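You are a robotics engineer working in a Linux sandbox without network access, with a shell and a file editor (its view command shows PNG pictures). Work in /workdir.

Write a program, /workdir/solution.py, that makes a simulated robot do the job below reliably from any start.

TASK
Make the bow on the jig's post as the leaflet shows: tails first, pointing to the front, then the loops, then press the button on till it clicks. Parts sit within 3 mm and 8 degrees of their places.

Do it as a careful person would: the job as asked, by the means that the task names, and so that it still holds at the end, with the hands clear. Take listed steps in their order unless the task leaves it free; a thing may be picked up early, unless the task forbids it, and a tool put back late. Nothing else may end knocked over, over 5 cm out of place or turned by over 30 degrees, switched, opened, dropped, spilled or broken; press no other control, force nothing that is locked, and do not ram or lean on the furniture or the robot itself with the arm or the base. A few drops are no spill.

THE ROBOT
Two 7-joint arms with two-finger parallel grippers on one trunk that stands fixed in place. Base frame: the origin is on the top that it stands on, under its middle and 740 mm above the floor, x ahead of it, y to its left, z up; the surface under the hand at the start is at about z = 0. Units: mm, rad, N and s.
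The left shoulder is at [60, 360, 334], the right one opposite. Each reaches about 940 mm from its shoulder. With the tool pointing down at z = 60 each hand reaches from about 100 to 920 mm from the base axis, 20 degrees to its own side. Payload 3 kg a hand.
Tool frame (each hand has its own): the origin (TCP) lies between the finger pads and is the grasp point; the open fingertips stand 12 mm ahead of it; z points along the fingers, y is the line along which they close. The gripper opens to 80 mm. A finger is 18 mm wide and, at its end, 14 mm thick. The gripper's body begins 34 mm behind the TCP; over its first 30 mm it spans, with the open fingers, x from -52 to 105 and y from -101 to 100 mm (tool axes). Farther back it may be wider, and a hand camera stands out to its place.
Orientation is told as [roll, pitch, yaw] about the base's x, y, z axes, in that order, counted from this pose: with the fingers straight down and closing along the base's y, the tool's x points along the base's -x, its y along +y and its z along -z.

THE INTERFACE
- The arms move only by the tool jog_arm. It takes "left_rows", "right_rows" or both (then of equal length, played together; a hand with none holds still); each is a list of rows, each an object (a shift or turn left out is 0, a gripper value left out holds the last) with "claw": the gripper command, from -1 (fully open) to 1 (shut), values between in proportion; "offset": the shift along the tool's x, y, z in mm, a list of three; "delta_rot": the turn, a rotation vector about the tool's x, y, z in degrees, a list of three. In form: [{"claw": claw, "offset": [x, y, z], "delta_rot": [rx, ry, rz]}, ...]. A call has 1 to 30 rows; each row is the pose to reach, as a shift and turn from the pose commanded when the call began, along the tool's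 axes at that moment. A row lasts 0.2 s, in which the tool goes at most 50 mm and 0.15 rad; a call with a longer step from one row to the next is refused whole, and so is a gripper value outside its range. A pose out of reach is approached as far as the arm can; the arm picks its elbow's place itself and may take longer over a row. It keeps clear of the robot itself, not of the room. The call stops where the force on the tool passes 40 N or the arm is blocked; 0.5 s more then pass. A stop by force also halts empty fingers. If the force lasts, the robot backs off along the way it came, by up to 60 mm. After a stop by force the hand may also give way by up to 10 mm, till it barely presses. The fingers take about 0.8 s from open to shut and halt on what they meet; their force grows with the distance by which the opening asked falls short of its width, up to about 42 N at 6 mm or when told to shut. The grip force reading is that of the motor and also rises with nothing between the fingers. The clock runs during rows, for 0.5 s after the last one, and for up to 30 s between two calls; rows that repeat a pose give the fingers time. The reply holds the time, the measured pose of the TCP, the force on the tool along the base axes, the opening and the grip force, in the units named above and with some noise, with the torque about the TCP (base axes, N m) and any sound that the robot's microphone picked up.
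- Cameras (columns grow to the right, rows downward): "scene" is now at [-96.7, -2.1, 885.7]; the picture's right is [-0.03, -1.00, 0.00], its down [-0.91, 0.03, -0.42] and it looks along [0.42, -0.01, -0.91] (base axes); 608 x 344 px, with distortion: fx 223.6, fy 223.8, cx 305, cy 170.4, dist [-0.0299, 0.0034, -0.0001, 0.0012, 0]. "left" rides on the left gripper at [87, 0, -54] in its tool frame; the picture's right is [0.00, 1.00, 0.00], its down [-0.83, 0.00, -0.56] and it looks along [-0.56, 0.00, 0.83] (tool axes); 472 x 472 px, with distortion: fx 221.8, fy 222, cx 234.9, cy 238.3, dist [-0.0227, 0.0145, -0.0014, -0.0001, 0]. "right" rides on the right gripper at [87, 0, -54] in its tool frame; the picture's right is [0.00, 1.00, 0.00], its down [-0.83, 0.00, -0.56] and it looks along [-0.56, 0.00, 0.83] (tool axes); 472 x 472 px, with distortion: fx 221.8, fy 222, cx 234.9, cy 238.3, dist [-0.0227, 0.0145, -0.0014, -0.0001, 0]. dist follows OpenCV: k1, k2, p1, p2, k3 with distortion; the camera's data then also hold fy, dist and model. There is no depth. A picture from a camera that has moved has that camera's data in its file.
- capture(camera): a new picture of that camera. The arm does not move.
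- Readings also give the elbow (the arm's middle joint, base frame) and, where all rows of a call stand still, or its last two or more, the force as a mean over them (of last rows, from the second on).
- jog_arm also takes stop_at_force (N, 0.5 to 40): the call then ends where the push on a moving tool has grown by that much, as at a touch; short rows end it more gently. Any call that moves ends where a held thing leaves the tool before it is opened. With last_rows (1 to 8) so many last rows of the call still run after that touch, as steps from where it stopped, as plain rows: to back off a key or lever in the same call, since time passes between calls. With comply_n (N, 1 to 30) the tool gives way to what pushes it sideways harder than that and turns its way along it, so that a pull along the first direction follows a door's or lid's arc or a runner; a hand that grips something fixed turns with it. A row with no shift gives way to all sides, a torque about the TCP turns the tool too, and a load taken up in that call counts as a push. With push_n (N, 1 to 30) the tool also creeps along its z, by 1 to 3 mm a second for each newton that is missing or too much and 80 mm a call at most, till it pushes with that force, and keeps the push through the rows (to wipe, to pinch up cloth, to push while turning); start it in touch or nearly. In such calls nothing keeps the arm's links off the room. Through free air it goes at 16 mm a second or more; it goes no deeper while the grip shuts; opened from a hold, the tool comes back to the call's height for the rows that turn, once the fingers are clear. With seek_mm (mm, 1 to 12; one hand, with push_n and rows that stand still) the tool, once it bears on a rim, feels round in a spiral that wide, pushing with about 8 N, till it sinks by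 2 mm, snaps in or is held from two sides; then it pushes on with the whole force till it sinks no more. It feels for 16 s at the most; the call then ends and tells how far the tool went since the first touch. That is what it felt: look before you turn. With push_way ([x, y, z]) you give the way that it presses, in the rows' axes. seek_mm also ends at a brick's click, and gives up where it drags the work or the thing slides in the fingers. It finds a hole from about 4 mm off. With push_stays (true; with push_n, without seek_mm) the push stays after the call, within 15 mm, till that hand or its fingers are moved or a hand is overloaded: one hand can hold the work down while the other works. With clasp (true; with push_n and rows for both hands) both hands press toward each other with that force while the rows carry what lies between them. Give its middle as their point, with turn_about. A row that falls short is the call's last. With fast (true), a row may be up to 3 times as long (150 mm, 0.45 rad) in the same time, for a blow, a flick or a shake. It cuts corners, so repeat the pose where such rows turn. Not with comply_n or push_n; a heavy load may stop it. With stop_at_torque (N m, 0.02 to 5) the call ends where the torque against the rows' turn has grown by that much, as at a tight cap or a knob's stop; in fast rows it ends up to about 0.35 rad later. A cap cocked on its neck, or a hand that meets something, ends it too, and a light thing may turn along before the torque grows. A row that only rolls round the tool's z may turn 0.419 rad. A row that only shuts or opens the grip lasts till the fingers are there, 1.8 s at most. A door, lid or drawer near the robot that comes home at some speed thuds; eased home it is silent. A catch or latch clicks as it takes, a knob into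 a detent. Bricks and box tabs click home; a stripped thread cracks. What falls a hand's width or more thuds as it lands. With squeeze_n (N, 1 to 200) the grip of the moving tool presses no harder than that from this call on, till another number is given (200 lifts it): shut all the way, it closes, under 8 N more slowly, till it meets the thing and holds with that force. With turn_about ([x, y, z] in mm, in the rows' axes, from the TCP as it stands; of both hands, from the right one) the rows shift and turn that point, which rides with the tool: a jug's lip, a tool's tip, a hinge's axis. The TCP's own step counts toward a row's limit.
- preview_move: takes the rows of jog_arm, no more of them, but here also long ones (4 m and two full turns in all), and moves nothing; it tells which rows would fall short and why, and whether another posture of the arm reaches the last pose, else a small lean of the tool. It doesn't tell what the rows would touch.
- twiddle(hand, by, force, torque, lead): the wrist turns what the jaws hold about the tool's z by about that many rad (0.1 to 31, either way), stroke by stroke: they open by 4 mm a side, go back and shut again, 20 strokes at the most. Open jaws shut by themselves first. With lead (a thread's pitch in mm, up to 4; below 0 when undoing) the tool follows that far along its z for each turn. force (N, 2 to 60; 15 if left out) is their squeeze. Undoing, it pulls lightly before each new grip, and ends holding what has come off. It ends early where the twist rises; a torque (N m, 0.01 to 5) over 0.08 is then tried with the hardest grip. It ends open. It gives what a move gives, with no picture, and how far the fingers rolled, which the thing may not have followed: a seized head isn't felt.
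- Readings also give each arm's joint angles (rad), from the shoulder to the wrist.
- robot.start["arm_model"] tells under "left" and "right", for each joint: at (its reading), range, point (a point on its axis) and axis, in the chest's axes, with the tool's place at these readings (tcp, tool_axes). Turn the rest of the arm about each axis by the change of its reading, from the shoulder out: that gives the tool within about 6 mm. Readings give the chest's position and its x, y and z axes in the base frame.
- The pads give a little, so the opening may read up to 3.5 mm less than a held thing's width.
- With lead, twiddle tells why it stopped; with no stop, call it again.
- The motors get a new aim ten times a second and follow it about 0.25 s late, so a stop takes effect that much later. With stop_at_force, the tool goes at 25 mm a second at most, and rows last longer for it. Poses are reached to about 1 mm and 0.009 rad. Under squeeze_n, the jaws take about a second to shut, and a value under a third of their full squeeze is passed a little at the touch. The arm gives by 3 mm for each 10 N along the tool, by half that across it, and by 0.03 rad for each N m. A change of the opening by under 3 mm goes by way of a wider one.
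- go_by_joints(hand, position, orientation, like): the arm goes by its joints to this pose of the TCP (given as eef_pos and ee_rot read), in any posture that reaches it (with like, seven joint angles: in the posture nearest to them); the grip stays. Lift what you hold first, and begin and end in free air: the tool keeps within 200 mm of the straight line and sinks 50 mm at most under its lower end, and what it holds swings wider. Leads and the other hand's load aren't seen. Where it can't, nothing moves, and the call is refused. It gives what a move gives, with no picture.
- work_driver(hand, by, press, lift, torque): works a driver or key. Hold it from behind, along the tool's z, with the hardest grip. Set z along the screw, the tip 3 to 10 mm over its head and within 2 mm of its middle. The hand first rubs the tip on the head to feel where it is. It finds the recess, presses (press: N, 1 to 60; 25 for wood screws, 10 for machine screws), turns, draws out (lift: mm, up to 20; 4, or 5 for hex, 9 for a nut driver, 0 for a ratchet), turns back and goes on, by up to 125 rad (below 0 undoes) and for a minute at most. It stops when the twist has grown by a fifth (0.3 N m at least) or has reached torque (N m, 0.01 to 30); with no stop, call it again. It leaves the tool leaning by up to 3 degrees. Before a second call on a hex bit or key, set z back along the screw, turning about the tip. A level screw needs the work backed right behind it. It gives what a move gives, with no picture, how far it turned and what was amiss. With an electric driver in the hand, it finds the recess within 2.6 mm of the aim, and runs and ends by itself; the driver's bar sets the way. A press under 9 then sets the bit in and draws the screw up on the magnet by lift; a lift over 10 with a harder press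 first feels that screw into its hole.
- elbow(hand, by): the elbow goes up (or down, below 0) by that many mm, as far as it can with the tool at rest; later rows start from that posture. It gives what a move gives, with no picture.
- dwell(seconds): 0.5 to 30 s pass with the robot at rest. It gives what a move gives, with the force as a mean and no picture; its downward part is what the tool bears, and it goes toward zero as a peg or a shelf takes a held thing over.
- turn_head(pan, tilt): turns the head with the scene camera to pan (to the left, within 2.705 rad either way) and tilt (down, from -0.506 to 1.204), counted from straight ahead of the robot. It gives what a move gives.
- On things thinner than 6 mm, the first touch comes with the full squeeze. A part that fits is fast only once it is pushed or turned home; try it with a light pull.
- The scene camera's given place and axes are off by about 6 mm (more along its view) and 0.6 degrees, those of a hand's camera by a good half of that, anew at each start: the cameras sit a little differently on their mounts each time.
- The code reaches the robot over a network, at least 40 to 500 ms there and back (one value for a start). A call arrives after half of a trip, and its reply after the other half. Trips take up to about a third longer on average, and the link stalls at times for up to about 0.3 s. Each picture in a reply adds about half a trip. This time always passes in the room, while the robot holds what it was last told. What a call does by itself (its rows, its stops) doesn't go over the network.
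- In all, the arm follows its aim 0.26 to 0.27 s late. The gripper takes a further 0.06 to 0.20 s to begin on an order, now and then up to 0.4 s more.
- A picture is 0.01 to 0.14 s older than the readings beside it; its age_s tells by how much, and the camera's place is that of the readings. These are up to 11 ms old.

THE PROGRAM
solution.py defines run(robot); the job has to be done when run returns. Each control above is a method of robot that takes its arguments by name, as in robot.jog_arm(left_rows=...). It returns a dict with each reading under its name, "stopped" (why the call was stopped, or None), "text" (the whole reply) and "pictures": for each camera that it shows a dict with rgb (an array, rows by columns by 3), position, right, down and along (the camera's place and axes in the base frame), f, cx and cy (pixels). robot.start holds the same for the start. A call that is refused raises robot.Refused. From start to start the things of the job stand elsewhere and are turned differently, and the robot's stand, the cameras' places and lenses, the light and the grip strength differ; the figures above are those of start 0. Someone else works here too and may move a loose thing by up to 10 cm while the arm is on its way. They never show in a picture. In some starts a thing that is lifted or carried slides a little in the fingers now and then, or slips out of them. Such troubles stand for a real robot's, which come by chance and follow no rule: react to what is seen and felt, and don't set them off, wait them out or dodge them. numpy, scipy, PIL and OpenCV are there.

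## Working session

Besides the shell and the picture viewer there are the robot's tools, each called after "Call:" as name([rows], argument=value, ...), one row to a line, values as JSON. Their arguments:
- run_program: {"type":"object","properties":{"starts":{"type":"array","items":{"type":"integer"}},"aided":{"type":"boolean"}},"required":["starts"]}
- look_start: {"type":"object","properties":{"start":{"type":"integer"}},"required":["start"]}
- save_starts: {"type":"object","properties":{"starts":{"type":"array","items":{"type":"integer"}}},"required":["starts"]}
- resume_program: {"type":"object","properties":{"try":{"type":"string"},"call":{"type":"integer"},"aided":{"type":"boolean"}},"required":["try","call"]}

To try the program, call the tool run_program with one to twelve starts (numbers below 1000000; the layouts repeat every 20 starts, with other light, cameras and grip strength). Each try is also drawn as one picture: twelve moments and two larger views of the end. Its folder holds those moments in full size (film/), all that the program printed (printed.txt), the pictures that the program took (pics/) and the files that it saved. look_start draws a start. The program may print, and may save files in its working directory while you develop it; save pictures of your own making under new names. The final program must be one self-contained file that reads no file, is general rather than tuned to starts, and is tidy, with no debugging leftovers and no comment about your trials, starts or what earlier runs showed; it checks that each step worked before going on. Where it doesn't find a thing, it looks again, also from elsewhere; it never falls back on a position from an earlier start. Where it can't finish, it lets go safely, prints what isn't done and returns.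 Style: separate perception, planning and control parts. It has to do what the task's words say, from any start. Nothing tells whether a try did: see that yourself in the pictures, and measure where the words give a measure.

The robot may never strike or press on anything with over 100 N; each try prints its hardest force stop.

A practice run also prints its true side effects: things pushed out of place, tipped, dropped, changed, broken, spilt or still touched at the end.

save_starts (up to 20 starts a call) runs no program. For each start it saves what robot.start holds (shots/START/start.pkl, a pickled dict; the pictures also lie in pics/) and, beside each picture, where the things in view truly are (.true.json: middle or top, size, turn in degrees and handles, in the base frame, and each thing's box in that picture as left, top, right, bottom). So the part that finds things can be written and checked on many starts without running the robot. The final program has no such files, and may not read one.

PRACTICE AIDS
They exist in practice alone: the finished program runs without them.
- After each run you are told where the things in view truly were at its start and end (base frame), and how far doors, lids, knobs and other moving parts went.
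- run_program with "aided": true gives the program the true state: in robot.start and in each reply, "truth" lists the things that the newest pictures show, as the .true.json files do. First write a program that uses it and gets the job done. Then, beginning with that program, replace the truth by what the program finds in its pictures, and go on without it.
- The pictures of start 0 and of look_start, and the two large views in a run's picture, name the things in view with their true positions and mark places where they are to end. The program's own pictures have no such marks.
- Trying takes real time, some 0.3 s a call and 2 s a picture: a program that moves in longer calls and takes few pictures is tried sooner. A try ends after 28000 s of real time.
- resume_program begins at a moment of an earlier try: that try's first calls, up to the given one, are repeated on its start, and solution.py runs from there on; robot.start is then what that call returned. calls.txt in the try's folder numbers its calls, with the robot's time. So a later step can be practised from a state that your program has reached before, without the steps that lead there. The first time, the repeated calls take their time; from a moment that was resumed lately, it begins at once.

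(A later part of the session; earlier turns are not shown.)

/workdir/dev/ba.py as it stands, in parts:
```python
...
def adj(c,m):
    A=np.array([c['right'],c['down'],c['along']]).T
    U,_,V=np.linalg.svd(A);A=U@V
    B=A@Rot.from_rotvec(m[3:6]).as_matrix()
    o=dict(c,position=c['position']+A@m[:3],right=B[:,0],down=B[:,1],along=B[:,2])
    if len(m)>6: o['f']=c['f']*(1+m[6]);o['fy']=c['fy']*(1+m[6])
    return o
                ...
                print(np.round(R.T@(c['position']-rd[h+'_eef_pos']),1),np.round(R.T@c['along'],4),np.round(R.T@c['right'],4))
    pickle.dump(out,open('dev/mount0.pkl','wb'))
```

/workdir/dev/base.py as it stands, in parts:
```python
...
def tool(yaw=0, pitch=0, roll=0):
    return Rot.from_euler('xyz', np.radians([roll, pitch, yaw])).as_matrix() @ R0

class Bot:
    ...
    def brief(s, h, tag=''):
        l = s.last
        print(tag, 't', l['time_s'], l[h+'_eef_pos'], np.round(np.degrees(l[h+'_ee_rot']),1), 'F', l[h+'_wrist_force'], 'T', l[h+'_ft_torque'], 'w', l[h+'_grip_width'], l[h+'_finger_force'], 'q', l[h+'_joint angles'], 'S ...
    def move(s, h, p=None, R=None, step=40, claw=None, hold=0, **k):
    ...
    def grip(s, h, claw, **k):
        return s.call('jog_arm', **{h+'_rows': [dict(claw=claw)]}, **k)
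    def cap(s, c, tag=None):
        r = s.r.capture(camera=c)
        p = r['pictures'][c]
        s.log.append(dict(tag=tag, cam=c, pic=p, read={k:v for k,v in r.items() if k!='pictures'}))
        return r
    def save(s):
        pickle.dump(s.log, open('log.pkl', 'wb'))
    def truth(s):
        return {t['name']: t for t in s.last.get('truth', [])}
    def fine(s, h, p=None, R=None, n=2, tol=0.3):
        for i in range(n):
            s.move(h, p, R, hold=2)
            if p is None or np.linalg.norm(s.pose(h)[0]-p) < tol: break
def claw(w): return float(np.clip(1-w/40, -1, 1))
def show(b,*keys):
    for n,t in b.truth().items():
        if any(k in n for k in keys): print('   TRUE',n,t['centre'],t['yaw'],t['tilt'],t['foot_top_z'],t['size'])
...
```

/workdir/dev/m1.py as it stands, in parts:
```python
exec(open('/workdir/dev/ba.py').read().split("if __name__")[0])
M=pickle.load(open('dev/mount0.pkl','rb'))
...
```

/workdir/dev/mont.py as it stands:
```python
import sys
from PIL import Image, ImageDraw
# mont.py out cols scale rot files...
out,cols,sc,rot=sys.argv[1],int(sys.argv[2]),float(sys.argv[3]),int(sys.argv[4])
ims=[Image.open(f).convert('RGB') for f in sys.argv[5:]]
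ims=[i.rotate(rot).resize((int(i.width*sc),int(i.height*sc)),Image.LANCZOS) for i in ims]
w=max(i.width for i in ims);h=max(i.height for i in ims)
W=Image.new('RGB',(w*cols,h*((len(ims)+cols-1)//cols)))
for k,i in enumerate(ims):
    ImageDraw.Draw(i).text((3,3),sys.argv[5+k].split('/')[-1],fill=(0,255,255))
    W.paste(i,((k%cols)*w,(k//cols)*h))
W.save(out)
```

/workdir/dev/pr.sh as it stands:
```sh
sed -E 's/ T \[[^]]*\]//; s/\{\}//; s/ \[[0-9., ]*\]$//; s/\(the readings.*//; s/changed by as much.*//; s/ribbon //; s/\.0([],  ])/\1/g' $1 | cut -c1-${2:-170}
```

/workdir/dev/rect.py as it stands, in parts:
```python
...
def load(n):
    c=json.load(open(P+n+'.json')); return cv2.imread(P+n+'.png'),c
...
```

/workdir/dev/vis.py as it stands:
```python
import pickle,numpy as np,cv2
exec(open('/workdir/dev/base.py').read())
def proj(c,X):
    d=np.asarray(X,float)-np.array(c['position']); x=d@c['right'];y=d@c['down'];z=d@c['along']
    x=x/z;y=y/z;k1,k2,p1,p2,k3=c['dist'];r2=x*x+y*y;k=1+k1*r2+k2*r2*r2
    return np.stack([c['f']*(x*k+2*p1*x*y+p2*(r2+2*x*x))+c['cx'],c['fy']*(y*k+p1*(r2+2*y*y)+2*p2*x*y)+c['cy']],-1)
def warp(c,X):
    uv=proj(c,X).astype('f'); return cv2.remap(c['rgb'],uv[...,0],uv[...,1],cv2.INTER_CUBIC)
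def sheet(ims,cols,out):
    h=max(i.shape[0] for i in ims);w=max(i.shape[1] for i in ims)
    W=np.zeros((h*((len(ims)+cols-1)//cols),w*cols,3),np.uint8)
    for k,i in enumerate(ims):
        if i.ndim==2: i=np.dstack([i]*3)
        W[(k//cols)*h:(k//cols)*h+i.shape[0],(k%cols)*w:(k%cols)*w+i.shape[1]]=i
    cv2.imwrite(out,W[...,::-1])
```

```bash
cd /workdir; grep -v -E '^(left_|right_|chest|head|time_s|stops so)' runs/014_start0/printed.txt > /tmp/p.txt; sh dev/pr.sh /tmp/p.txt | tail -90;  python dev/mont.py /tmp/m.png 4 0.8 180 $(ls runs/014_start0/pics/*.png | tail -16); cat runs/014_start0/calls.txt | tail -25
```

```text
 t 152.9 [360.4, 19.9, 152.4] [0.4 0.2 0.3] F [0.1, 0.7, -0.4] w 32.2 0 q [-0.803, -0.827, 1.71, 2.365, 1.075, 0.986, 0.175]   
   TRUE banded tails [305, 24, 25] -94 0 [18, 31]
   TRUE snowflake loops [359, 20, 46] -59 0 [30, 62]
   TRUE red striped loops [360, 20, 58] -121 0 [43, 73]
   TRUE dotted loops [359, 20, 70] 180 0 [54, 86]
   TRUE small lime loops [467, -249, 20] -118 0 [0, 40]
   TRUE red bow button [489, -362, 17] -75 0 [0, 33]
   TRUE green bow back [360, 20, 51] -90 0 [10, 91]
   TRUE bow leaflet [643, 34, 133] -89 0 [0, 265]
   TRUE small lime loops [467, -249, 20] -118 0 [0, 40]
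   TRUE red bow button [489, -362, 17] -75 0 [0, 33]
 t 163.2 [466.6, -248.9, 14.9] [ 0.   0.4 62.1] F [-0.3, 0.1, 0.3] w 44.4 0.1 q [-1.904, -0.625, 2.382, 2.489, 1.185, 0.447, -1.653]   
   TRUE small lime loops [467, -249, 20] -118 0 [0, 40]
 t 166.1 [466.7, -248.5, 14] [-0.1  0.3 62.1] F [0.7, -0.2, -0.9] w 22.1 20.2 q [-1.906, -0.627, 2.386, 2.487, 1.192, 0.443, -1.658]   
   TRUE small lime loops [467, -248, 20] -118 1 [0, 40]
 t 172.4 [360.3, 20.9, 112.8] [ 0.   0.1 90. ] F [-0.2, -0.6, 0.2] w 22.1 20.7 q [-1.091, -0.506, 2.065, 2.398, 0.785, 0.646, -1.213]   
   TRUE small lime loops [360, 21, 119] -90 1 [99, 139]
ins t 178.8 [360.5, 19.8, 81] [ 0.  -0.3 90. ] F [0, 0.1, 1.7] w 22 20.6 q [-1.19, -0.567, 2.187, 2.381, 0.895, 0.599, -1.293]   
   TRUE banded tails [305, 24, 25] -94 0 [19, 31]
   TRUE snowflake loops [360, 20, 46] -59 0 [31, 61]
   TRUE red striped loops [361, 20, 58] -121 0 [43, 73]
   TRUE dotted loops [361, 20, 70] 180 0 [55, 85]
   TRUE small lime loops [361, 20, 87] -90 1 [66, 108]
   TRUE red bow button [489, -362, 17] -75 0 [0, 33]
   TRUE green bow back [360, 20, 51] -90 0 [10, 91]
   TRUE bow leaflet [643, 34, 133] -89 0 [0, 265]
 t 179.9 [361.3, 20.1, 82.6] [-0.2 -0.3 90. ] F [0.6, -0.3, 8.1] w 32.1 0 q [-1.187, -0.564, 2.182, 2.382, 0.892, 0.599, -1.288]   
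   TRUE banded tails [305, 24, 25] -94 0 [19, 32]
   TRUE snowflake loops [360, 20, 46] -59 0 [30, 61]
   TRUE red striped loops [360, 20, 58] -121 1 [42, 73]
   TRUE dotted loops [360, 20, 70] -180 1 [54, 85]
   TRUE small lime loops [361, 20, 86] -90 1 [66, 107]
   TRUE red bow button [489, -362, 17] -75 0 [0, 33]
   TRUE green bow back [360, 20, 50] -90 0 [10, 91]
   TRUE bow leaflet [643, 34, 133] -89 0 [0, 265]
   TRUE banded tails [305, 24, 25] -94 0 [18, 31]
   TRUE snowflake loops [359, 20, 46] -59 0 [30, 61]
   TRUE red striped loops [360, 20, 58] -121 0 [42, 73]
   TRUE dotted loops [360, 20, 70] 180 0 [54, 85]
   TRUE small lime loops [359, 20, 87] -90 0 [67, 107]
   TRUE red bow button [489, -362, 17] -75 0 [0, 33]
   TRUE green bow back [360, 20, 51] -90 0 [10, 91]
   TRUE bow leaflet [643, 34, 133] -89 0 [0, 265]
   TRUE red bow button [489, -362, 17] -75 0 [0, 33]
 t 193.7 [489.4, -362.8, 22.2] [-0.4  0.2  0.1] F [-1.2, -0.2, -0.1] w 50.3 0 q [-2.098, -0.661, 2.295, 2.471, 1.201, 0.51, -0.843]   
   TRUE red bow button [489, -362, 17] -75 0 [0, 33]
 t 195.1 [489.3, -362.7, 22.2] [-0.4  0.2  0.2] F [0.3, 0, -0.3] w 23.7 42 q [-2.098, -0.661, 2.295, 2.471, 1.201, 0.51, -0.843]   
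   TRUE red bow button [489, -363, 17] -76 0 [0, 33]
 t 202.4 [359.9, 20.3, 125.6] [ 0.1 -0.2  0.1] F [0.3, 0.5, 0] w 23.7 41.9 q [-0.887, -0.742, 1.84, 2.374, 1.04, 0.852, 0.201]   
   TRUE red bow button [360, 20, 120] -76 1 [103, 137]
   TRUE red bow button [359, 19, 115] -76 0 [98, 131]
ins t 208.5 [360.1, 19.9, 104.3] [-0.4  0.2  0.1] F [0.7, 0.5, 1.6] w 23.6 42.3 q [-0.944, -0.766, 1.913, 2.358, 1.079, 0.836, 0.18] STOP stopped in row 14 (right hand): 
right joints allow a turn about the tool's z of: [1.92, -4.363]
stopped in row 14 (right hand): the force on the tool 
   TRUE small lime loops [360, 20, 87] -90 0 [67, 107]
   TRUE red bow button [360, 20, 99] -76 0 [82, 115]
   TRUE green bow back [360, 20, 51] -90 0 [10, 91]
ins t 210 [360.5, 20, 104.3] [-0.4  0.3  0.1] F [0, 0.2, 1.4] w 23.6 42.3 q [-0.946, -0.766, 1.913, 2.356, 1.077, 0.836, 0.18] STOP stopped in row 4 (right hand): the for
right joints allow a turn about the tool's z of: [1.92, -4.363]
stopped in row 4 (right hand): the force on the tool 
   TRUE small lime loops [360, 20, 87] -90 0 [67, 107]
   TRUE red bow button [360, 20, 99] -76 0 [82, 115]
   TRUE green bow back [360, 20, 51] -90 0 [10, 91]
ins t 212 [360.7, 20.3, 104] [-0.4  0.2  0.1] F [-1.1, -0.2, 1.8] w 23.6 42 q [-0.948, -0.766, 1.915, 2.356, 1.077, 0.834, 0.18] STOP stopped in row 6 (right hand): the f
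right joints allow a turn about the tool's z of: [1.92, -4.363]
stopped in row 6 (right hand): the force on the tool 
   TRUE small lime loops [360, 20, 87] -90 0 [67, 106]
   TRUE red bow button [360, 20, 98] -76 0 [82, 115]
   TRUE green bow back [360, 20, 51] -90 0 [10, 91]
ins t 214.5 [360.8, 20.7, 104] [-0.4  0.3  0.1] F [-0.7, 0.1, 4] w 23.6 42.2 q [-0.949, -0.766, 1.916, 2.354, 1.077, 0.836, 0.182] STOP stopped in row 9 (right hand): the
right joints allow a turn about the tool's z of: [1.92, -4.363]
stopped in row 9 (right hand): the force on the tool 
   TRUE small lime loops [360, 21, 87] -90 0 [67, 106]
   TRUE red bow button [361, 21, 98] -76 0 [82, 115]
   TRUE green bow back [360, 20, 51] -90 0 [10, 91]
ins t 217.5 [361.4, 20.5, 103.9] [-0.2  0.2  0.1] F [-2.9, 0.2, 7.1] w 23.6 42.1 q [-0.953, -0.763, 1.918, 2.354, 1.079, 0.833, 0.18] STOP stopped in row 10 (right hand):
right joints allow a turn about the tool's z of: [1.745, -4.363]
stopped in row 10 (right hand): the force on the tool passed its limit at 42 N 
   TRUE small lime loops [361, 21, 87] -90 0 [66, 107]
   TRUE red bow button [361, 21, 98] -76 0 [82, 115]
   TRUE green bow back [361, 20, 50] -90 0 [10, 91]
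 t 224.1 [361.3, 20.3, 103.8] [-0.3  0.2  0.1] F [-0.7, -0.1, 3.9] w 23.9 0 q [-0.951, -0.764, 1.918, 2.354, 1.077, 0.833, 0.18]   
   TRUE banded tails [305, 24, 25] -94 1 [18, 31]
   TRUE snowflake loops [360, 20, 46] -60 1 [30, 62]
   TRUE red striped loops [360, 20, 58] -122 1 [43, 73]
   TRUE dotted loops [360, 20, 185] 180 0 [170, 200]
   TRUE small lime loops [360, 21, 202] -90 0 [182, 222]
   TRUE red bow button [360, 21, 213] -76 0 [197, 230]
   TRUE green bow back [360, 20, 51] -90 0 [10, 91]
   TRUE bow leaflet [643, 34, 133] -89 0 [0, 265]
153 193.7 s jog_arm
154 193.8 s capture
155 195.1 s jog_arm
156 195.2 s capture
157 196.7 s jog_arm
158 199.7 s jog_arm
159 201.1 s jog_arm
160 202.4 s jog_arm
161 203.6 s jog_arm
162 204.9 s jog_arm
163 205.0 s capture
164 208.5 s jog_arm
165 208.6 s capture
166 210.0 s jog_arm
167 210.1 s capture
168 212.0 s jog_arm
169 212.1 s capture
170 214.5 s jog_arm
171 214.6 s capture
172 217.5 s jog_arm
173 217.6 s capture
174 224.1 s jog_arm
175 224.2 s capture
176 225.5 s jog_arm
177 225.6 s capture
```

View /tmp/m.png

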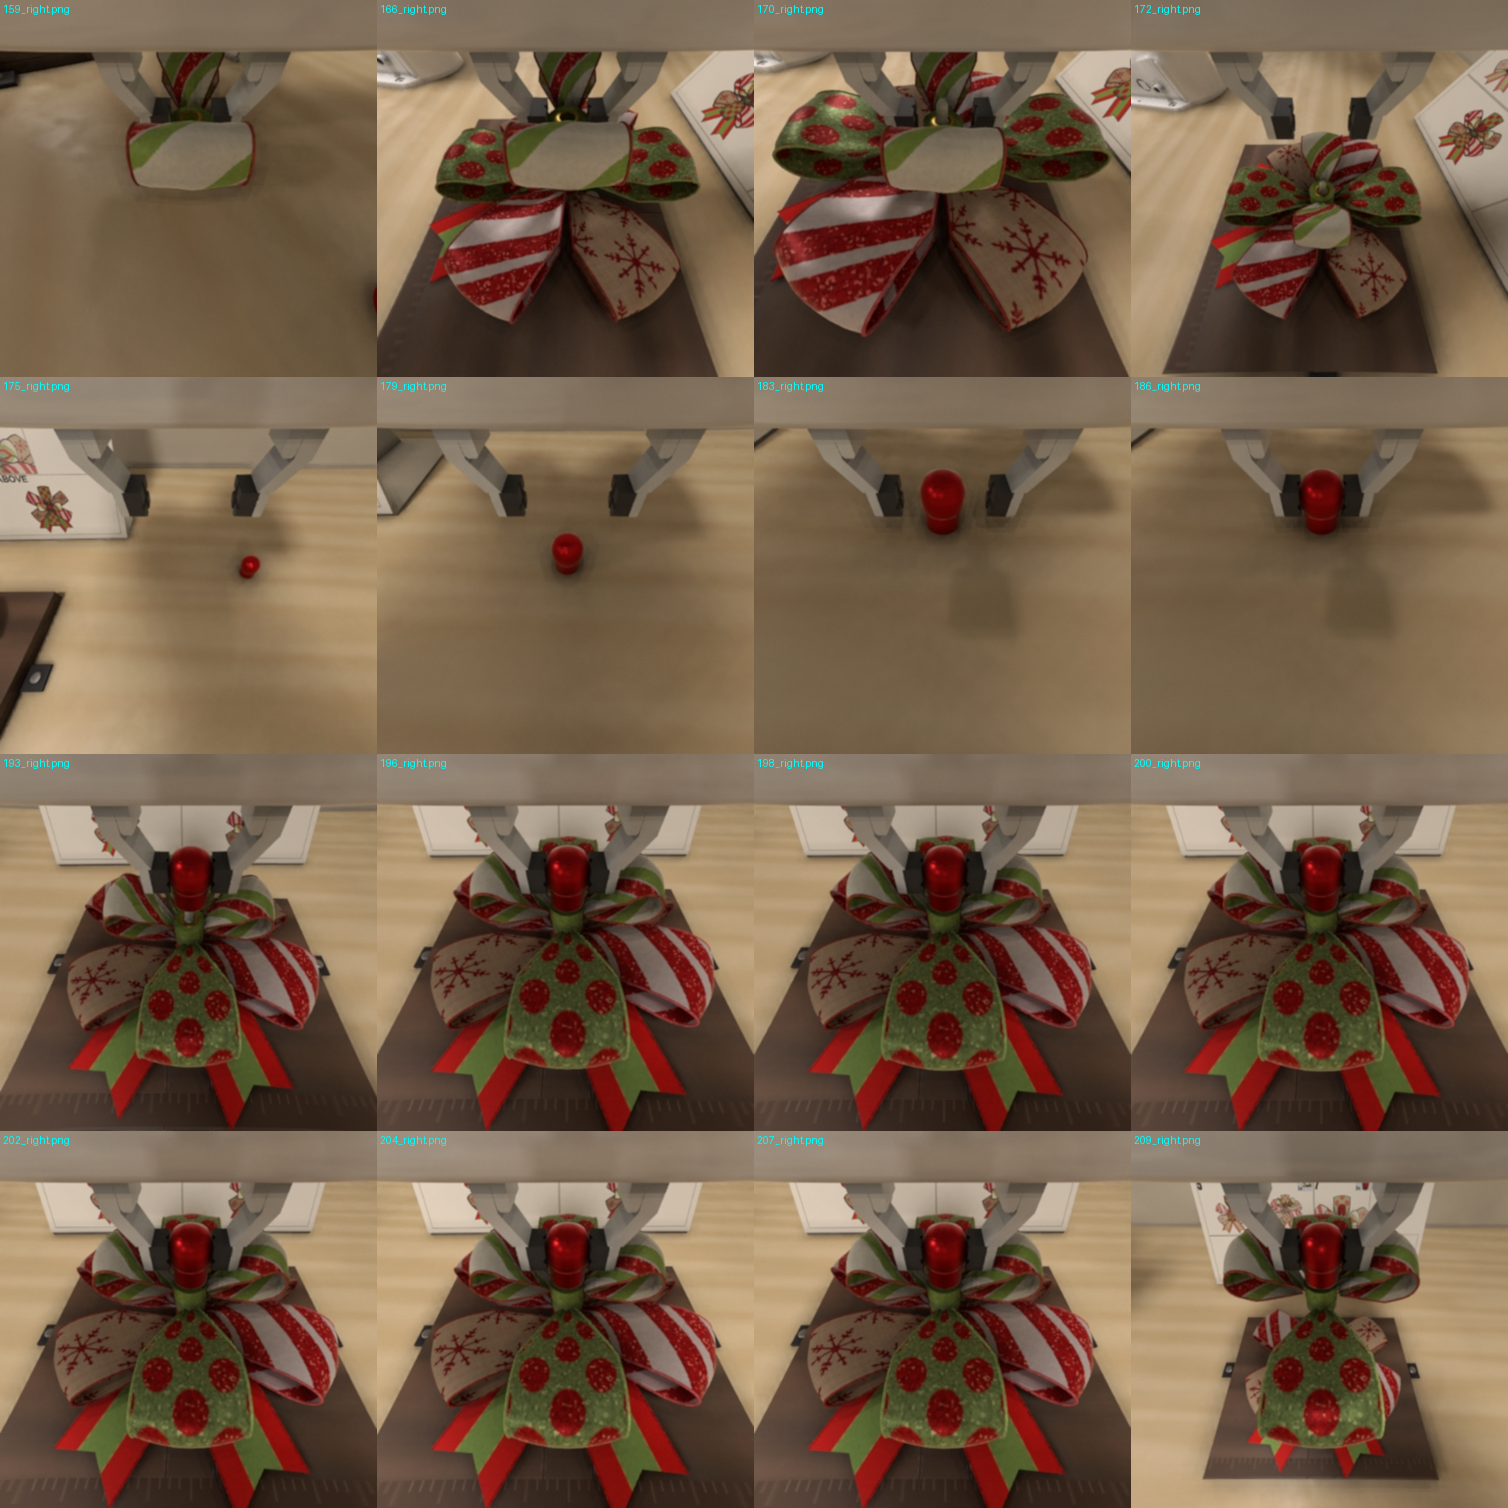

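```bash
cd /workdir/dev; cat > e11.py <<'EOF'
P0=np.array([360,20,0.])
def run(robot):
    b = Bot(robot); h='right'
    R=tool(90)
    b.move(h,P0+[0,0,170],R); b.fine(h,P0+[0,0,125],R); b.brief(h); show(b,'button')
    e=P0-b.truth()['red bow button']['centre'];e[2]=0
    P=P0+np.clip(e,-4,4)
    b.fine(h,P+[0,0,121],R); b.cap(h,'button'); show(b,'button')
    for i in range(5):
        b.move(h,P+[0,0,92],step=1.5,stop_at_force=[3,8,15,25,35][i]); b.brief(h,'ins'); print(b.last['text'].split('head pan')[1], list(b.last.keys())); show(b,'button','lime','back'); b.cap(h,'button')
        if 'click' in b.last['text']: break
    b.grip(h,claw(34)); b.brief(h); b.cap(h,'button')
    b.move(h,P+[0,0,220]); b.cap(h,'end'); show(b,'')
    b.save()
EOF
cat base.py e11.py > ../solution.py
```

```text
(no output)
```

Call:
resume_program(try="014_start0", call=157, aided=true)

```text
start 0: the program ran to its end; ended at 221 s after 20 calls; force stops 0; side effects: none; picture: runs/015_start0/film.png
truly, at the start (base frame, mm): banded ribbon tails middle [434.0, 306.0, 6.0], turned -113.0 degrees; snowflake ribbon loops middle [196.0, 267.0, 15.0], turned -112.0 degrees; red striped ribbon loops middle [174.0, -207.0, 15.0], turned -62.0 degrees; dotted ribbon loops middle [303.0, -236.0, 15.0], turned -85.0 degrees; small lime ribbon loops middle [467.0, -249.0, 20.0], turned -118.0 degrees; red bow button middle [489.0, -362.0, 17.0], turned -75.0 degrees; bow leaflet middle [643.0, 34.0, 133.0], turned -89.0 degrees; green bow back middle [360.0, 20.0, 51.0], turned -90.0 degrees
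truly, at the end (base frame, mm): banded ribbon tails middle [305.0, 24.0, 25.0], turned -94.0 degrees; snowflake ribbon loops middle [360.0, 20.0, 46.0], turned -59.0 degrees; red striped ribbon loops middle [360.0, 20.0, 58.0], turned -121.0 degrees; dotted ribbon loops middle [360.0, 20.0, 70.0], turned 180.0 degrees; small lime ribbon loops middle [360.0, 20.0, 87.0], turned -90.0 degrees; red bow button middle [360.0, 20.0, 96.0], turned 14.0 degrees; green bow back middle [360.0, 20.0, 51.0], turned -90.0 degrees; bow leaflet middle [643.0, 34.0, 133.0], turned -89.0 degrees
lies on the row's line, as far along as the tool got {}
, tilt: [-0.033, 1.133]
stopped in row 8 (right hand): the force on the tool changed by as much as was asked; the commanded pose now lies on the row's line, as far along as the tool got ['stopped', 'text', 'time_s', 'left_eef_pos', 'left_ee_rot', 'left_wrist_force', 'left_ft_torque', 'left_grip_width', 'left_finger_force', 'left_joint angles', 'left_elbow', 'right_eef_pos', 'right_ee_rot', 'right_wrist_force', 'right_ft_torque', 'right_grip_width', 'right_finger_force', 'right_joint angles', 'right_elbow', "right joints allow a turn about the tool's z of", 'chest position', 'chest axes', 'head pan, tilt', 'stopped in row 8 (right hand)', 'truth', 'pictures']
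   TRUE small lime ribbon loops [360.0, 20.0, 87.0] -90.0 0 [66.0, 107.0] [111.0, 38.0, 40.0]
   TRUE red bow button [360.0, 21.0, 96.0] 15.0 0 [80.0, 113.0] [25.0, 25.0, 33.0]
ins t 217.0 [360.2, 21.0, 101.1] [ 0.  -0.2 90.1] F [-2.3, -1.2, 28.4] T [-0.04, 0.04, 0.01] w 23.5 42.1 q [-1.152, -0.506, 2.133, 2.396, 0.799, 0.611, -1.227]   {}
, tilt: [-0.033, 1.133] ['stopped', 'text', 'time_s', 'left_eef_pos', 'left_ee_rot', 'left_wrist_force', 'left_ft_torque', 'left_grip_width', 'left_finger_force', 'left_joint angles', 'left_elbow', 'right_eef_pos', 'right_ee_rot', 'right_wrist_force', 'right_ft_torque', 'right_grip_width', 'right_finger_force', 'right_joint angles', 'right_elbow', "right joints allow a turn about the tool's z of", 'chest position', 'chest axes', 'head pan, tilt', 'truth', 'pictures']
   TRUE small lime ribbon loops [360.0, 20.0, 86.0] -90.0 0 [66.0, 106.0] [111.0, 38.0, 40.0]
   TRUE red bow button [360.0, 20.0, 96.0] 14.0 0 [79.0, 112.0] [25.0, 25.0, 33.0]
 t 219.1 [360.1, 20.9, 101.3] [-0.1 -0.1 90.1] F [0.0, 0.2, -0.6] T [-0.03, 0.02, 0.01] w 33.8 0.0 q [-1.148, -0.506, 2.131, 2.398, 0.798, 0.611, -1.225]   {}
   TRUE banded ribbon tails [305.0, 24.0, 25.0] -94.0 0 [18.0, 31.0] [162.0, 134.0, 12.0]
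   TRUE snowflake ribbon loops [360.0, 20.0, 46.0] -59.0 0 [30.0, 61.0] [200.0, 50.0, 30.0]
   TRUE red striped ribbon loops [360.0, 20.0, 58.0] -121.0 0 [43.0, 73.0] [200.0, 50.0, 30.0]
   TRUE dotted ribbon loops [360.0, 20.0, 70.0] 180.0 0 [54.0, 85.0] [180.0, 50.0, 30.0]
   TRUE small lime ribbon loops [360.0, 20.0, 87.0] -90.0 0 [67.0, 107.0] [111.0, 38.0, 40.0]
   TRUE red bow button [360.0, 20.0, 96.0] 14.0 0 [80.0, 113.0] [25.0, 25.0, 33.0]
   TRUE bow leaflet [643.0, 34.0, 133.0] -89.0 0 [0.0, 265.0] [420.0, 193.0, 265.0]
```

```bash
cd /workdir; cut -c1-330 runs/015_start0/printed.txt | sed -E "s/\['stopped.*//" | head -40; cat runs/015_start0/calls.txt | tail -22
```

```text
 t 202.5 [359.8, 20.1, 124.8] [ 0.   0.2 90.1] F [-0.6, 0.6, -0.5] T [0.0, -0.01, -0.02] w 23.5 42.6 q [-1.07, -0.456, 2.033, 2.41, 0.71, 0.646, -1.166]   {}
   TRUE red bow button [360.0, 20.0, 119.0] 15.0 0 [102.0, 135.0] [25.0, 25.0, 33.0]
   TRUE red bow button [360.0, 20.0, 114.0] 15.0 0 [98.0, 131.0] [25.0, 25.0, 33.0]
ins t 208.7 [360.3, 19.9, 103.5] [ 0.   0.2 90.1] F [-0.3, -0.7, 0.8] T [-0.01, -0.01, -0.01] w 23.5 42.0 q [-1.143, -0.501, 2.121, 2.398, 0.782, 0.618, -1.215] STOP stopped in row 14 (right hand): the force on the tool changed by as much as was asked; the commanded pose now lies on the row's line, as far along as the tool got {
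, tilt: [-0.033, 1.133]
stopped in row 14 (right hand): the force on the tool changed by as much as was asked; the commanded pose now lies on the row's line, as far along as the tool got 
   TRUE small lime ribbon loops [359.0, 19.0, 87.0] -90.0 0 [67.0, 106.0] [111.0, 38.0, 40.0]
   TRUE red bow button [360.0, 19.0, 97.0] 15.0 0 [81.0, 114.0] [25.0, 25.0, 33.0]
   TRUE green bow back [360.0, 20.0, 51.0] -90.0 0 [10.0, 91.0] [30.0, 70.0, 81.0]
ins t 210.3 [360.4, 20.1, 102.9] [ 0.   0.2 90.1] F [0.7, 0.5, -1.0] T [0.03, -0.02, 0.01] w 23.5 42.0 q [-1.145, -0.504, 2.126, 2.396, 0.785, 0.618, -1.216] STOP stopped in row 4 (right hand): the force on the tool changed by as much as was asked; the commanded pose now lies on the row's line, as far along as the tool got {'hea
, tilt: [-0.033, 1.133]
heard: snap
stopped in row 4 (right hand): the force on the tool changed by as much as was asked; the commanded pose now lies on the row's line, as far along as the tool got 
   TRUE small lime ribbon loops [360.0, 19.0, 87.0] -90.0 0 [67.0, 107.0] [111.0, 38.0, 40.0]
   TRUE red bow button [360.0, 20.0, 97.0] 15.0 0 [80.0, 113.0] [25.0, 25.0, 33.0]
ins t 212.3 [360.1, 20.3, 102.5] [-0.1  0.2 90.1] F [-0.4, 0.7, 0.6] T [-0.01, -0.06, 0.02] w 23.5 42.1 q [-1.145, -0.506, 2.126, 2.396, 0.787, 0.616, -1.216] STOP stopped in row 6 (right hand): the force on the tool changed by as much as was asked; the commanded pose now lies on the row's line, as far along as the tool got {}
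, tilt: [-0.033, 1.133]
stopped in row 6 (right hand): the force on the tool changed by as much as was asked; the commanded pose now lies on the row's line, as far along as the tool got 
   TRUE small lime ribbon loops [360.0, 19.0, 87.0] -90.0 0 [67.0, 107.0] [111.0, 38.0, 40.0]
   TRUE red bow button [360.0, 20.0, 96.0] 15.0 0 [80.0, 113.0] [25.0, 25.0, 33.0]
ins t 214.8 [360.3, 21.3, 102.3] [ 0.   0.2 90.1] F [0.1, 0.6, 2.1] T [0.04, 0.0, 0.01] w 23.5 42.2 q [-1.147, -0.508, 2.128, 2.395, 0.789, 0.62, -1.218] STOP stopped in row 8 (right hand): the force on the tool changed by as much as was asked; the commanded pose now lies on the row's line, as far along as the tool got {}
, tilt: [-0.033, 1.133]
stopped in row 8 (right hand): the force on the tool changed by as much as was asked; the commanded pose now lies on the row's line, as far along as the tool got 
   TRUE small lime ribbon loops [360.0, 20.0, 87.0] -90.0 0 [66.0, 107.0] [111.0, 38.0, 40.0]
   TRUE red bow button [360.0, 21.0, 96.0] 15.0 0 [80.0, 113.0] [25.0, 25.0, 33.0]
ins t 217.0 [360.2, 21.0, 101.1] [ 0.  -0.2 90.1] F [-2.3, -1.2, 28.4] T [-0.04, 0.04, 0.01] w 23.5 42.1 q [-1.152, -0.506, 2.133, 2.396, 0.799, 0.611, -1.227]   {}
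, tilt: [-0.033, 1.133] 
   TRUE small lime ribbon loops [360.0, 20.0, 86.0] -90.0 0 [66.0, 106.0] [111.0, 38.0, 40.0]
   TRUE red bow button [360.0, 20.0, 96.0] 14.0 0 [79.0, 112.0] [25.0, 25.0, 33.0]
 t 219.1 [360.1, 20.9, 101.3] [-0.1 -0.1 90.1] F [0.0, 0.2, -0.6] T [-0.03, 0.02, 0.01] w 33.8 0.0 q [-1.148, -0.506, 2.131, 2.398, 0.798, 0.611, -1.225]   {}
   TRUE banded ribbon tails [305.0, 24.0, 25.0] -94.0 0 [18.0, 31.0] [162.0, 134.0, 12.0]
   TRUE snowflake ribbon loops [360.0, 20.0, 46.0] -59.0 0 [30.0, 61.0] [200.0, 50.0, 30.0]
   TRUE red striped ribbon loops [360.0, 20.0, 58.0] -121.0 0 [43.0, 73.0] [200.0, 50.0, 30.0]
   TRUE dotted ribbon loops [360.0, 20.0, 70.0] 180.0 0 [54.0, 85.0] [180.0, 50.0, 30.0]
   TRUE small lime ribbon loops [360.0, 20.0, 87.0] -90.0 0 [67.0, 107.0] [111.0, 38.0, 40.0]
   TRUE red bow button [360.0, 20.0, 96.0] 14.0 0 [80.0, 113.0] [25.0, 25.0, 33.0]
   TRUE bow leaflet [643.0, 34.0, 133.0] -89.0 0 [0.0, 265.0] [420.0, 193.0, 265.0]
156 195.4 s capture
157 196.9 s jog_arm
158 199.9 s jog_arm
159 201.3 s jog_arm
160 202.5 s jog_arm
161 203.8 s jog_arm
162 205.0 s jog_arm
163 205.1 s capture
164 208.7 s jog_arm
165 208.8 s capture
166 210.3 s jog_arm
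167 210.4 s capture
168 212.3 s jog_arm
169 212.4 s capture
170 214.8 s jog_arm
171 214.9 s capture
172 217.0 s jog_arm
173 217.1 s capture
174 219.1 s jog_arm
175 219.2 s capture
176 220.5 s jog_arm
177 220.6 s capture
```

View /workdir/runs/015_start0/film.png

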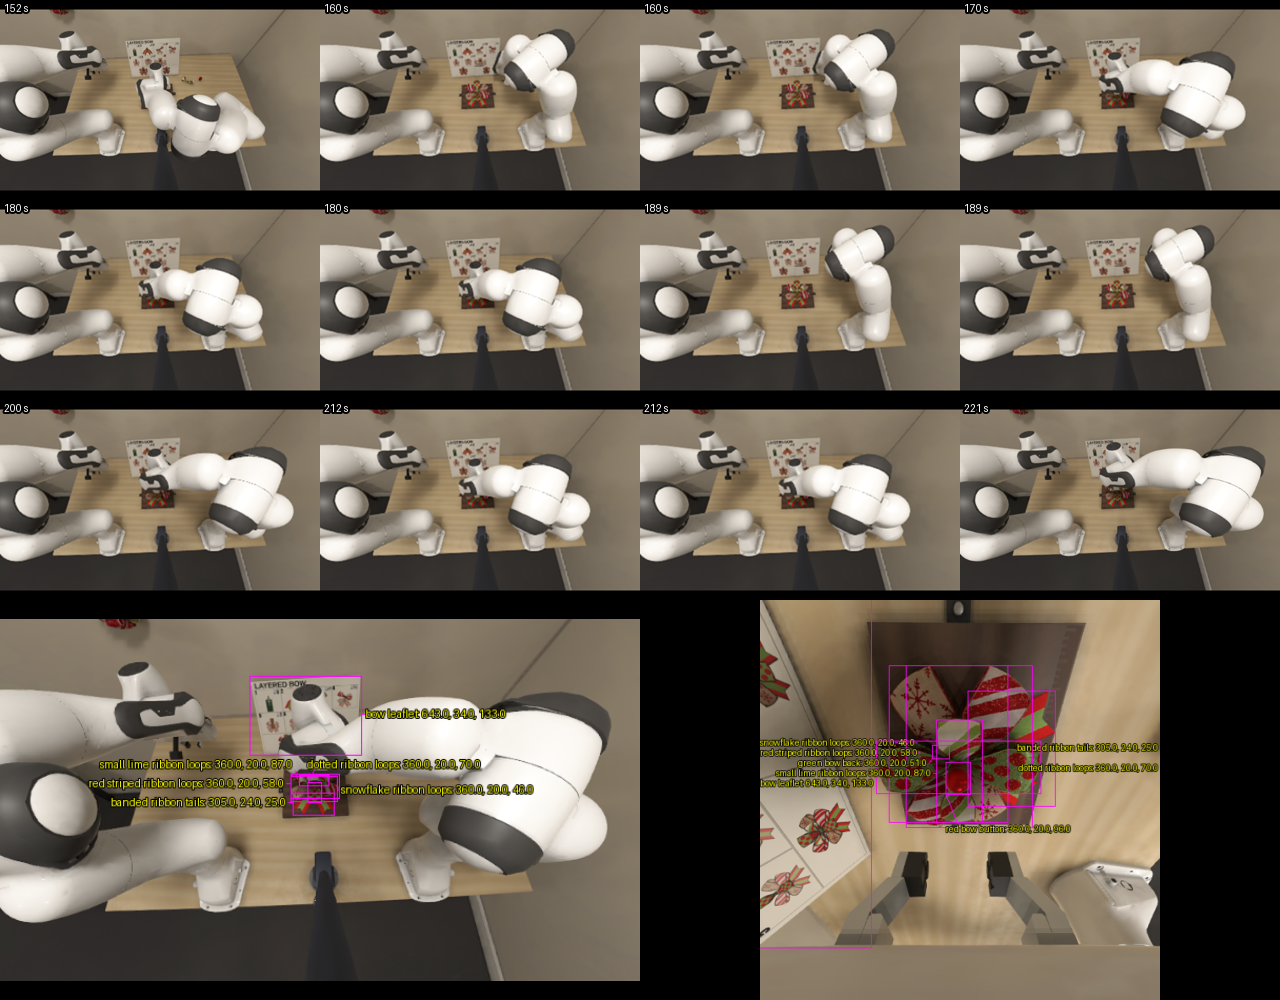

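```bash
cd /workdir/dev; cat > e12.py <<'EOF'
def tilt(yaw,th): return Rot.from_euler('z',yaw,degrees=True).as_matrix()@tool(0,th)
def run(robot):
    b = Bot(robot); h='right'
    b.move('left',[400,200,300],tool(-90)); b.move('left',[400,200,190],tilt(-90,-40)); b.brief('left')
    b.move(h,[400,-100,200],tool(0)); b.move(h,[400,-40,170],tool(0)); b.cap('left','hand0'); b.brief(h)
    b.move(h,[400,-40,130],tool(0)); b.cap('left','hand0'); b.brief(h)
    b.move(h,[440,-40,130],tool(0)); b.cap('left','hand0'); b.brief(h)
    b.move(h,[400,-40,130],tool(90)); b.cap('left','hand90'); b.brief(h)
    b.move(h,[400,-40,170],tool(90),claw=claw(22)); b.cap('left','hand90'); b.brief(h)
    for name,zz in (('dotted ribbon loops',15),('small lime ribbon loops',15),('red bow button',28)):
        b.move(h,[380,-220,170],tool(70),claw=claw(44)); b.cap(h,'look');b.move(h,[400,-230,170],tool(70))
        for z in (100,60):
            t=b.truth()[name];H=np.array(t['centre'],float);H[2]=0
            R=tool(t['yaw']+180 if 'loops' in name else 60)
            b.fine(h,H+[0,0,z],R)
        b.move(h,H+[0,0,zz],R,step=4,stop_at_force=4,hold=1)
        b.grip(h,1,squeeze_n=20); b.brief(h); show(b,name)
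        b.move(h,H+[0,0,150]); b.move(h,[400,0,150],tool(0)); b.move(h,[400,40,170],tool(0),hold=2); b.cap('left',name); b.brief(h); show(b,name)
        b.move(h,[400,40,130],tool(0),hold=2); b.cap('left',name); b.brief(h)
        b.move(h,[400,40,170],tool(90),hold=2); b.cap('left',name); b.brief(h)
        b.move(h,H+[0,0,150],R); b.fine(h,H+[0,0,40],R); b.move(h,H+[0,0,zz],R,step=4,stop_at_force=4); b.grip(h,claw(44)); b.move(h,H+[0,0,150],R)
    b.save()
EOF
cat base.py e12.py > ../solution.py
```

```text
(no output)
```

Call:
run_program(starts=[0], aided=true)

```text
start 0: the program ran to its end; ended at 122 s after 82 calls; force stops 0; side effects: none; picture: runs/016_start0/film.png
truly, at the start (base frame, mm): banded ribbon tails middle [434.0, 306.0, 6.0], turned -113.0 degrees; snowflake ribbon loops middle [196.0, 267.0, 15.0], turned -112.0 degrees; red striped ribbon loops middle [174.0, -207.0, 15.0], turned -62.0 degrees; dotted ribbon loops middle [303.0, -236.0, 15.0], turned -85.0 degrees; small lime ribbon loops middle [467.0, -249.0, 20.0], turned -118.0 degrees; red bow button middle [489.0, -362.0, 17.0], turned -75.0 degrees; bow leaflet middle [643.0, 34.0, 133.0], turned -89.0 degrees; green bow back middle [360.0, 20.0, 51.0], turned -90.0 degrees
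truly, at the end (base frame, mm): banded ribbon tails middle [434.0, 306.0, 6.0], turned -113.0 degrees; snowflake ribbon loops middle [196.0, 267.0, 15.0], turned -112.0 degrees; red striped ribbon loops middle [174.0, -207.0, 15.0], turned -62.0 degrees; dotted ribbon loops middle [304.0, -235.0, 15.0], turned -86.0 degrees; small lime ribbon loops middle [467.0, -250.0, 20.0], turned -118.0 degrees; red bow button middle [490.0, -362.0, 17.0], turned -75.0 degrees; green bow back middle [360.0, 20.0, 51.0], turned -90.0 degrees; bow leaflet middle [643.0, 34.0, 133.0], turned -89.0 degrees
 22.0 0.1 q [0.152, 0.04, 0.6, 2.508, -0.042, 0.595, -0.784]   {}
 t 29.7 [302.5, -236.9, 15.6] [ 0.1  0.3 95. ] F [0.0, 0.2, 0.3] T [-0.01, 0.03, 0.01] w 22.4 20.3 q [-1.1, -0.738, 2.089, 2.852, 1.745, 0.634, -2.32]   {}
   TRUE dotted ribbon loops [303.0, -236.0, 15.0] -85.0 0 [0.0, 30.0] [180.0, 50.0, 30.0]
 t 35.5 [399.6, 40.2, 170.7] [ 0.  -0.2  0.2] F [0.1, 0.0, 0.3] T [0.0, 0.0, -0.01] w 22.4 20.4 q [-0.916, -0.956, 1.691, 2.218, 1.112, 1.127, 0.148]   {}
   TRUE dotted ribbon loops [400.0, 40.0, 170.0] 180.0 1 [154.0, 186.0] [180.0, 50.0, 30.0]
 t 37.1 [399.9, 40.6, 129.1] [0.  0.3 0.1] F [0.0, 0.0, -0.1] T [-0.04, 0.02, 0.01] w 22.4 20.2 q [-0.99, -0.935, 1.82, 2.217, 1.147, 1.035, 0.134]   {}
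 t 40.8 [400.2, 40.5, 170.2] [ 0.2  0.  89.8] F [-0.1, -0.5, 0.0] T [0.0, -0.06, 0.0] w 22.4 20.0 q [-1.0, -0.644, 1.84, 2.244, 0.834, 0.901, -1.269]   {}
 t 66.7 [466.9, -248.9, 15.1] [ 0.2 -0.3 61.9] F [0.4, 0.6, 0.7] T [0.02, -0.01, -0.02] w 21.9 21.0 q [-1.7, -0.785, 2.192, 2.47, 1.375, 0.632, -1.745]   {}
   TRUE small lime ribbon loops [467.0, -249.0, 20.0] -118.0 1 [0.0, 40.0] [111.0, 38.0, 40.0]
 t 72.0 [400.8, 39.2, 170.4] [ 0.1  0.3 -0.3] F [0.3, 0.2, -0.9] T [-0.02, 0.01, -0.01] w 21.9 20.5 q [-0.927, -0.934, 1.702, 2.217, 1.096, 1.117, 0.159]   {}
   TRUE small lime ribbon loops [401.0, 39.0, 175.0] 180.0 1 [155.0, 196.0] [111.0, 38.0, 40.0]
 t 73.6 [400.1, 38.7, 129.8] [ 0.1 -0.2 -0.3] F [0.8, -1.4, 0.1] T [-0.01, 0.0, 0.03] w 21.9 20.8 q [-0.983, -0.935, 1.815, 2.225, 1.148, 1.026, 0.138]   {}
 t 77.2 [400.7, 41.0, 169.5] [ 0.2 -0.2 89.9] F [-0.4, -1.1, -0.2] T [-0.01, 0.02, 0.01] w 21.9 20.2 q [-1.004, -0.646, 1.841, 2.244, 0.84, 0.899, -1.274]   {}
 t 100.2 [488.7, -362.1, 27.6] [ 0.3 -0.2 60.2] F [0.2, -0.1, 0.5] T [0.01, 0.02, 0.01] w 23.9 19.6 q [-2.103, -0.634, 2.292, 2.482, 1.178, 0.51, -1.883]   {}
   TRUE red bow button [489.0, -362.0, 17.0] -75.0 0 [0.0, 33.0] [25.0, 25.0, 33.0]
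 t 107.2 [400.2, 40.8, 169.7] [0.1 0.2 0.1] F [0.1, -0.5, -0.6] T [-0.02, -0.02, -0.01] w 23.9 19.6 q [-0.944, -0.831, 1.747, 2.225, 1.012, 1.033, 0.197]   {}
   TRUE red bow button [400.0, 41.0, 159.0] -135.0 0 [142.0, 175.0] [25.0, 25.0, 33.0]
 t 108.6 [400.0, 39.9, 130.1] [ 0.1  0.2 -0.4] F [0.0, 0.0, 0.1] T [0.01, 0.03, 0.03] w 23.9 20.3 q [-1.004, -0.876, 1.845, 2.225, 1.098, 0.986, 0.164]   {}
 t 112.2 [399.0, 40.7, 170.6] [ 0.  -0.2 89.9] F [0.2, -0.5, -0.9] T [-0.01, -0.02, -0.01] w 23.9 19.6 q [-1.023, -0.578, 1.876, 2.258, 0.768, 0.852, -1.227]   {}
```

```bash
cd /workdir; ls runs/016_start0/pics; python - <<'EOF'
exec(open('/workdir/dev/ba.py').read())
L=pickle.load(open('runs/016_start0/log.pkl','rb'));M=pickle.load(open('dev/mount0.pkl','rb'))
import re
ims=[]
poses=[l for l in open('runs/016_start0/printed.txt')]
L=[e for e in L if e['cam']=='left']
tc=[(400,-40,170),(400,-40,130),(440,-40,130),(400,-40,130),(400,-40,170)]+[(400,40,170),(400,40,130),(400,40,170)]*3
for k in (1,2,4,5,8,11):
    e=L[k];c=adj(e['pic'],M['left']);T=np.array(tc[k],float)
    s=2.0;u=np.arange(-130,130,1/s);v=np.arange(200,-40,-1/s)
    U,V=np.meshgrid(u,v);X=np.stack([T[0]-U,np.full_like(U,T[1]),T[2]+V],-1)
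    im=warp(c,X).copy()
    for a in range(-120,130,20): cv2.line(im,(int((a+130)*s),470),(int((a+130)*s),479),(0,255,255),1); cv2.putText(im,str(a),(int((a+130)*s)-10,466),0,.3,(0,255,255))
    for a in range(-40,200,20): cv2.line(im,(0,int((200-a)*s)),(9,int((200-a)*s)),(0,255,255),1); cv2.putText(im,str(a),(10,int((200-a)*s)+3),0,.3,(0,255,255))
    cv2.drawMarker(im,(260,400),(0,255,255),0,8)
    ims.append(im)
sheet(ims,3,'/tmp/m.png')
EOF
```

```text
000_left.json
000_left.png
000_right.json
000_right.png
000_scene.json
000_scene.png
006_left.json
006_left.png
008_left.json
008_left.png
010_left.json
010_left.png
013_left.json
013_left.png
015_left.json
015_left.png
017_right.json
017_right.png
031_left.json
031_left.png
033_left.json
033_left.png
036_left.json
036_left.png
046_right.json
046_right.png
060_left.json
060_left.png
062_left.json
062_left.png
065_left.json
065_left.png
075_right.json
075_right.png
089_left.json
089_left.png
091_left.json
091_left.png
094_left.json
094_left.png
1937 0.28520482534199293 [ 1.2  -0.35 11.63] [ 0.13 -0.01 -0.13] [] [0.18 0.19 0.16]
1937 0.2877076763119825 [ 1.21 -0.14 11.47] [ 0.14  0.   -0.14] [-0.00210562] [0.16 0.22 0.19]
[ 86.9   0.6 -53.4] [-5.615e-01  7.000e-04  8.274e-01] [ 8.e-04  1.e+00 -3.e-04]
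[ 87.2   0.5 -53.4] [-5.617e-01  1.000e-04  8.273e-01] [-4.e-04  1.e+00 -4.e-04]
[ 86.5   0.4 -53.4] [-5.620e-01  4.000e-04  8.272e-01] [6.e-04 1.e+00 0.e+00]
[ 86.9   0.2 -53.5] [-5.619e-01  7.000e-04  8.272e-01] [ 9.e-04  1.e+00 -2.e-04]
[ 86.4   0.5 -53.4] [-0.5611 -0.      0.8277] [-1.e-04  1.e+00 -0.e+00]
[ 86.3   0.2 -53.3] [-0.5624  0.0015  0.8268] [ 1.0e-04  1.0e+00 -1.8e-03]
[ 86.2   0.2 -53.5] [-5.617e-01  8.000e-04  8.272e-01] [ 4.e-04  1.e+00 -7.e-04]
[ 86.8   0.4 -53.5] [-5.618e-01  7.000e-04  8.273e-01] [ 3.e-04  1.e+00 -7.e-04]
[ 87.2   0.4 -53.1] [-0.5614 -0.0009  0.8275] [5.0e-04 1.0e+00 1.3e-03]
[ 87.2  -0.1 -53.4] [-5.627e-01 -3.000e-04  8.267e-01] [-2.e-04  1.e+00  3.e-04]
[ 87.   -0.1 -53.3] [-0.5627  0.0011  0.8266] [ 1.6e-03  1.0e+00 -2.0e-04]
[ 86.8   0.2 -53.2] [-5.616e-01 -4.000e-04  8.274e-01] [-5.e-04  1.e+00  2.e-04]
2873 0.9113094282228391 [ 0.15  1.81 -3.23] [-0.09  0.27 -0.1 ] [] [0.13 0.24 0.33]
2873 0.9130011008507816 [ 0.15  1.81 -3.14] [-0.09  0.27 -0.1 ] [-0.00051379] [0.13 0.24 0.39]
[ 87.2  -1.4 -54. ] [-5.617e-01  2.000e-04  8.273e-01] [4.e-04 1.e+00 0.e+00]
[ 87.2  -1.3 -54.2] [-5.615e-01  5.000e-04  8.275e-01] [ 1.e-04  1.e+00 -5.e-04]
[ 87.3  -1.4 -53.9] [-5.617e-01  5.000e-04  8.274e-01] [ 6.e-04  1.e+00 -2.e-04]
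[ 87.1  -1.6 -53.9] [-5.617e-01  1.000e-04  8.273e-01] [3.e-04 1.e+00 1.e-04]
[ 88.2  -0.7 -54.1] [-0.5614  0.001   0.8276] [-1.0e-04  1.0e+00 -1.2e-03]
[ 88.2   0.7 -54.2] [-5.627e-01 -2.000e-04  8.267e-01] [-9.e-04  1.e+00 -4.e-04]
[ 88.    0.7 -54.1] [-0.5627  0.001   0.8267] [ 6.e-04  1.e+00 -8.e-04]
[ 87.1  -1.5 -54.1] [-5.622e-01  3.000e-04  8.270e-01] [-5.e-04  1.e+00 -7.e-04]
[ 85.8  -1.5 -54.2] [-5.615e-01  4.000e-04  8.274e-01] [1.1000e-03 1.0001e+00 3.0000e-04]
[ 85.2  -0.5 -53.8] [-5.627e-01 -6.000e-04  8.267e-01] [6.0e-04 1.0e+00 1.2e-03]
[ 84.9  -0.5 -54.2] [-5.629e-01 -7.000e-04  8.265e-01] [7.0e-04 1.0e+00 1.3e-03]
[ 87.5  -1.6 -53.6] [-5.621e-01 -3.000e-04  8.270e-01] [0.0012 1.     0.0013]
[ 87.2  -1.4 -54. ] [-0.5628  0.0013  0.8267] [ 9.e-04  1.e+00 -9.e-04]
[ 87.3  -1.5 -54. ] [-5.614e-01 -5.000e-04  8.276e-01] [-0.e+00  1.e+00  6.e-04]
[ 86.4  -1.5 -54.1] [-5.610e-01  1.000e-04  8.278e-01] [2.e-04 1.e+00 1.e-04]
[ 85.1  -0.8 -54. ] [-5.627e-01  5.000e-04  8.267e-01] [2.e-03 1.e+00 8.e-04]
[ 85.3  -0.8 -54.1] [-5.618e-01  5.000e-04  8.272e-01] [ 3.e-04  1.e+00 -3.e-04]
[ 84.9  -0.4 -53.8] [-0.5635  0.      0.8261] [2.e-04 1.e+00 1.e-04]
[ 87.3  -1.6 -53.8] [-5.620e-01  1.000e-04  8.272e-01] [2.e-04 1.e+00 2.e-04]
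[ 87.2  -1.4 -54.1] [-0.5619  0.      0.8272] [-1.e-04  1.e+00 -1.e-04]
[ 87.2  -1.5 -53.9] [-5.622e-01 -5.000e-04  8.270e-01] [-1.2e-03  1.0e+00 -2.0e-04]
[ 85.   -0.3 -54. ] [-0.5627 -0.001   0.8266] [-1.e-03  1.e+00  6.e-04]
[ 85.2  -0.6 -53.9] [-5.631e-01 -7.000e-04  8.263e-01] [0.0012 1.     0.0018]
[ 85.   -0.6 -53.9] [-0.563  -0.0011  0.8265] [4.0e-04 1.0e+00 1.5e-03]
```

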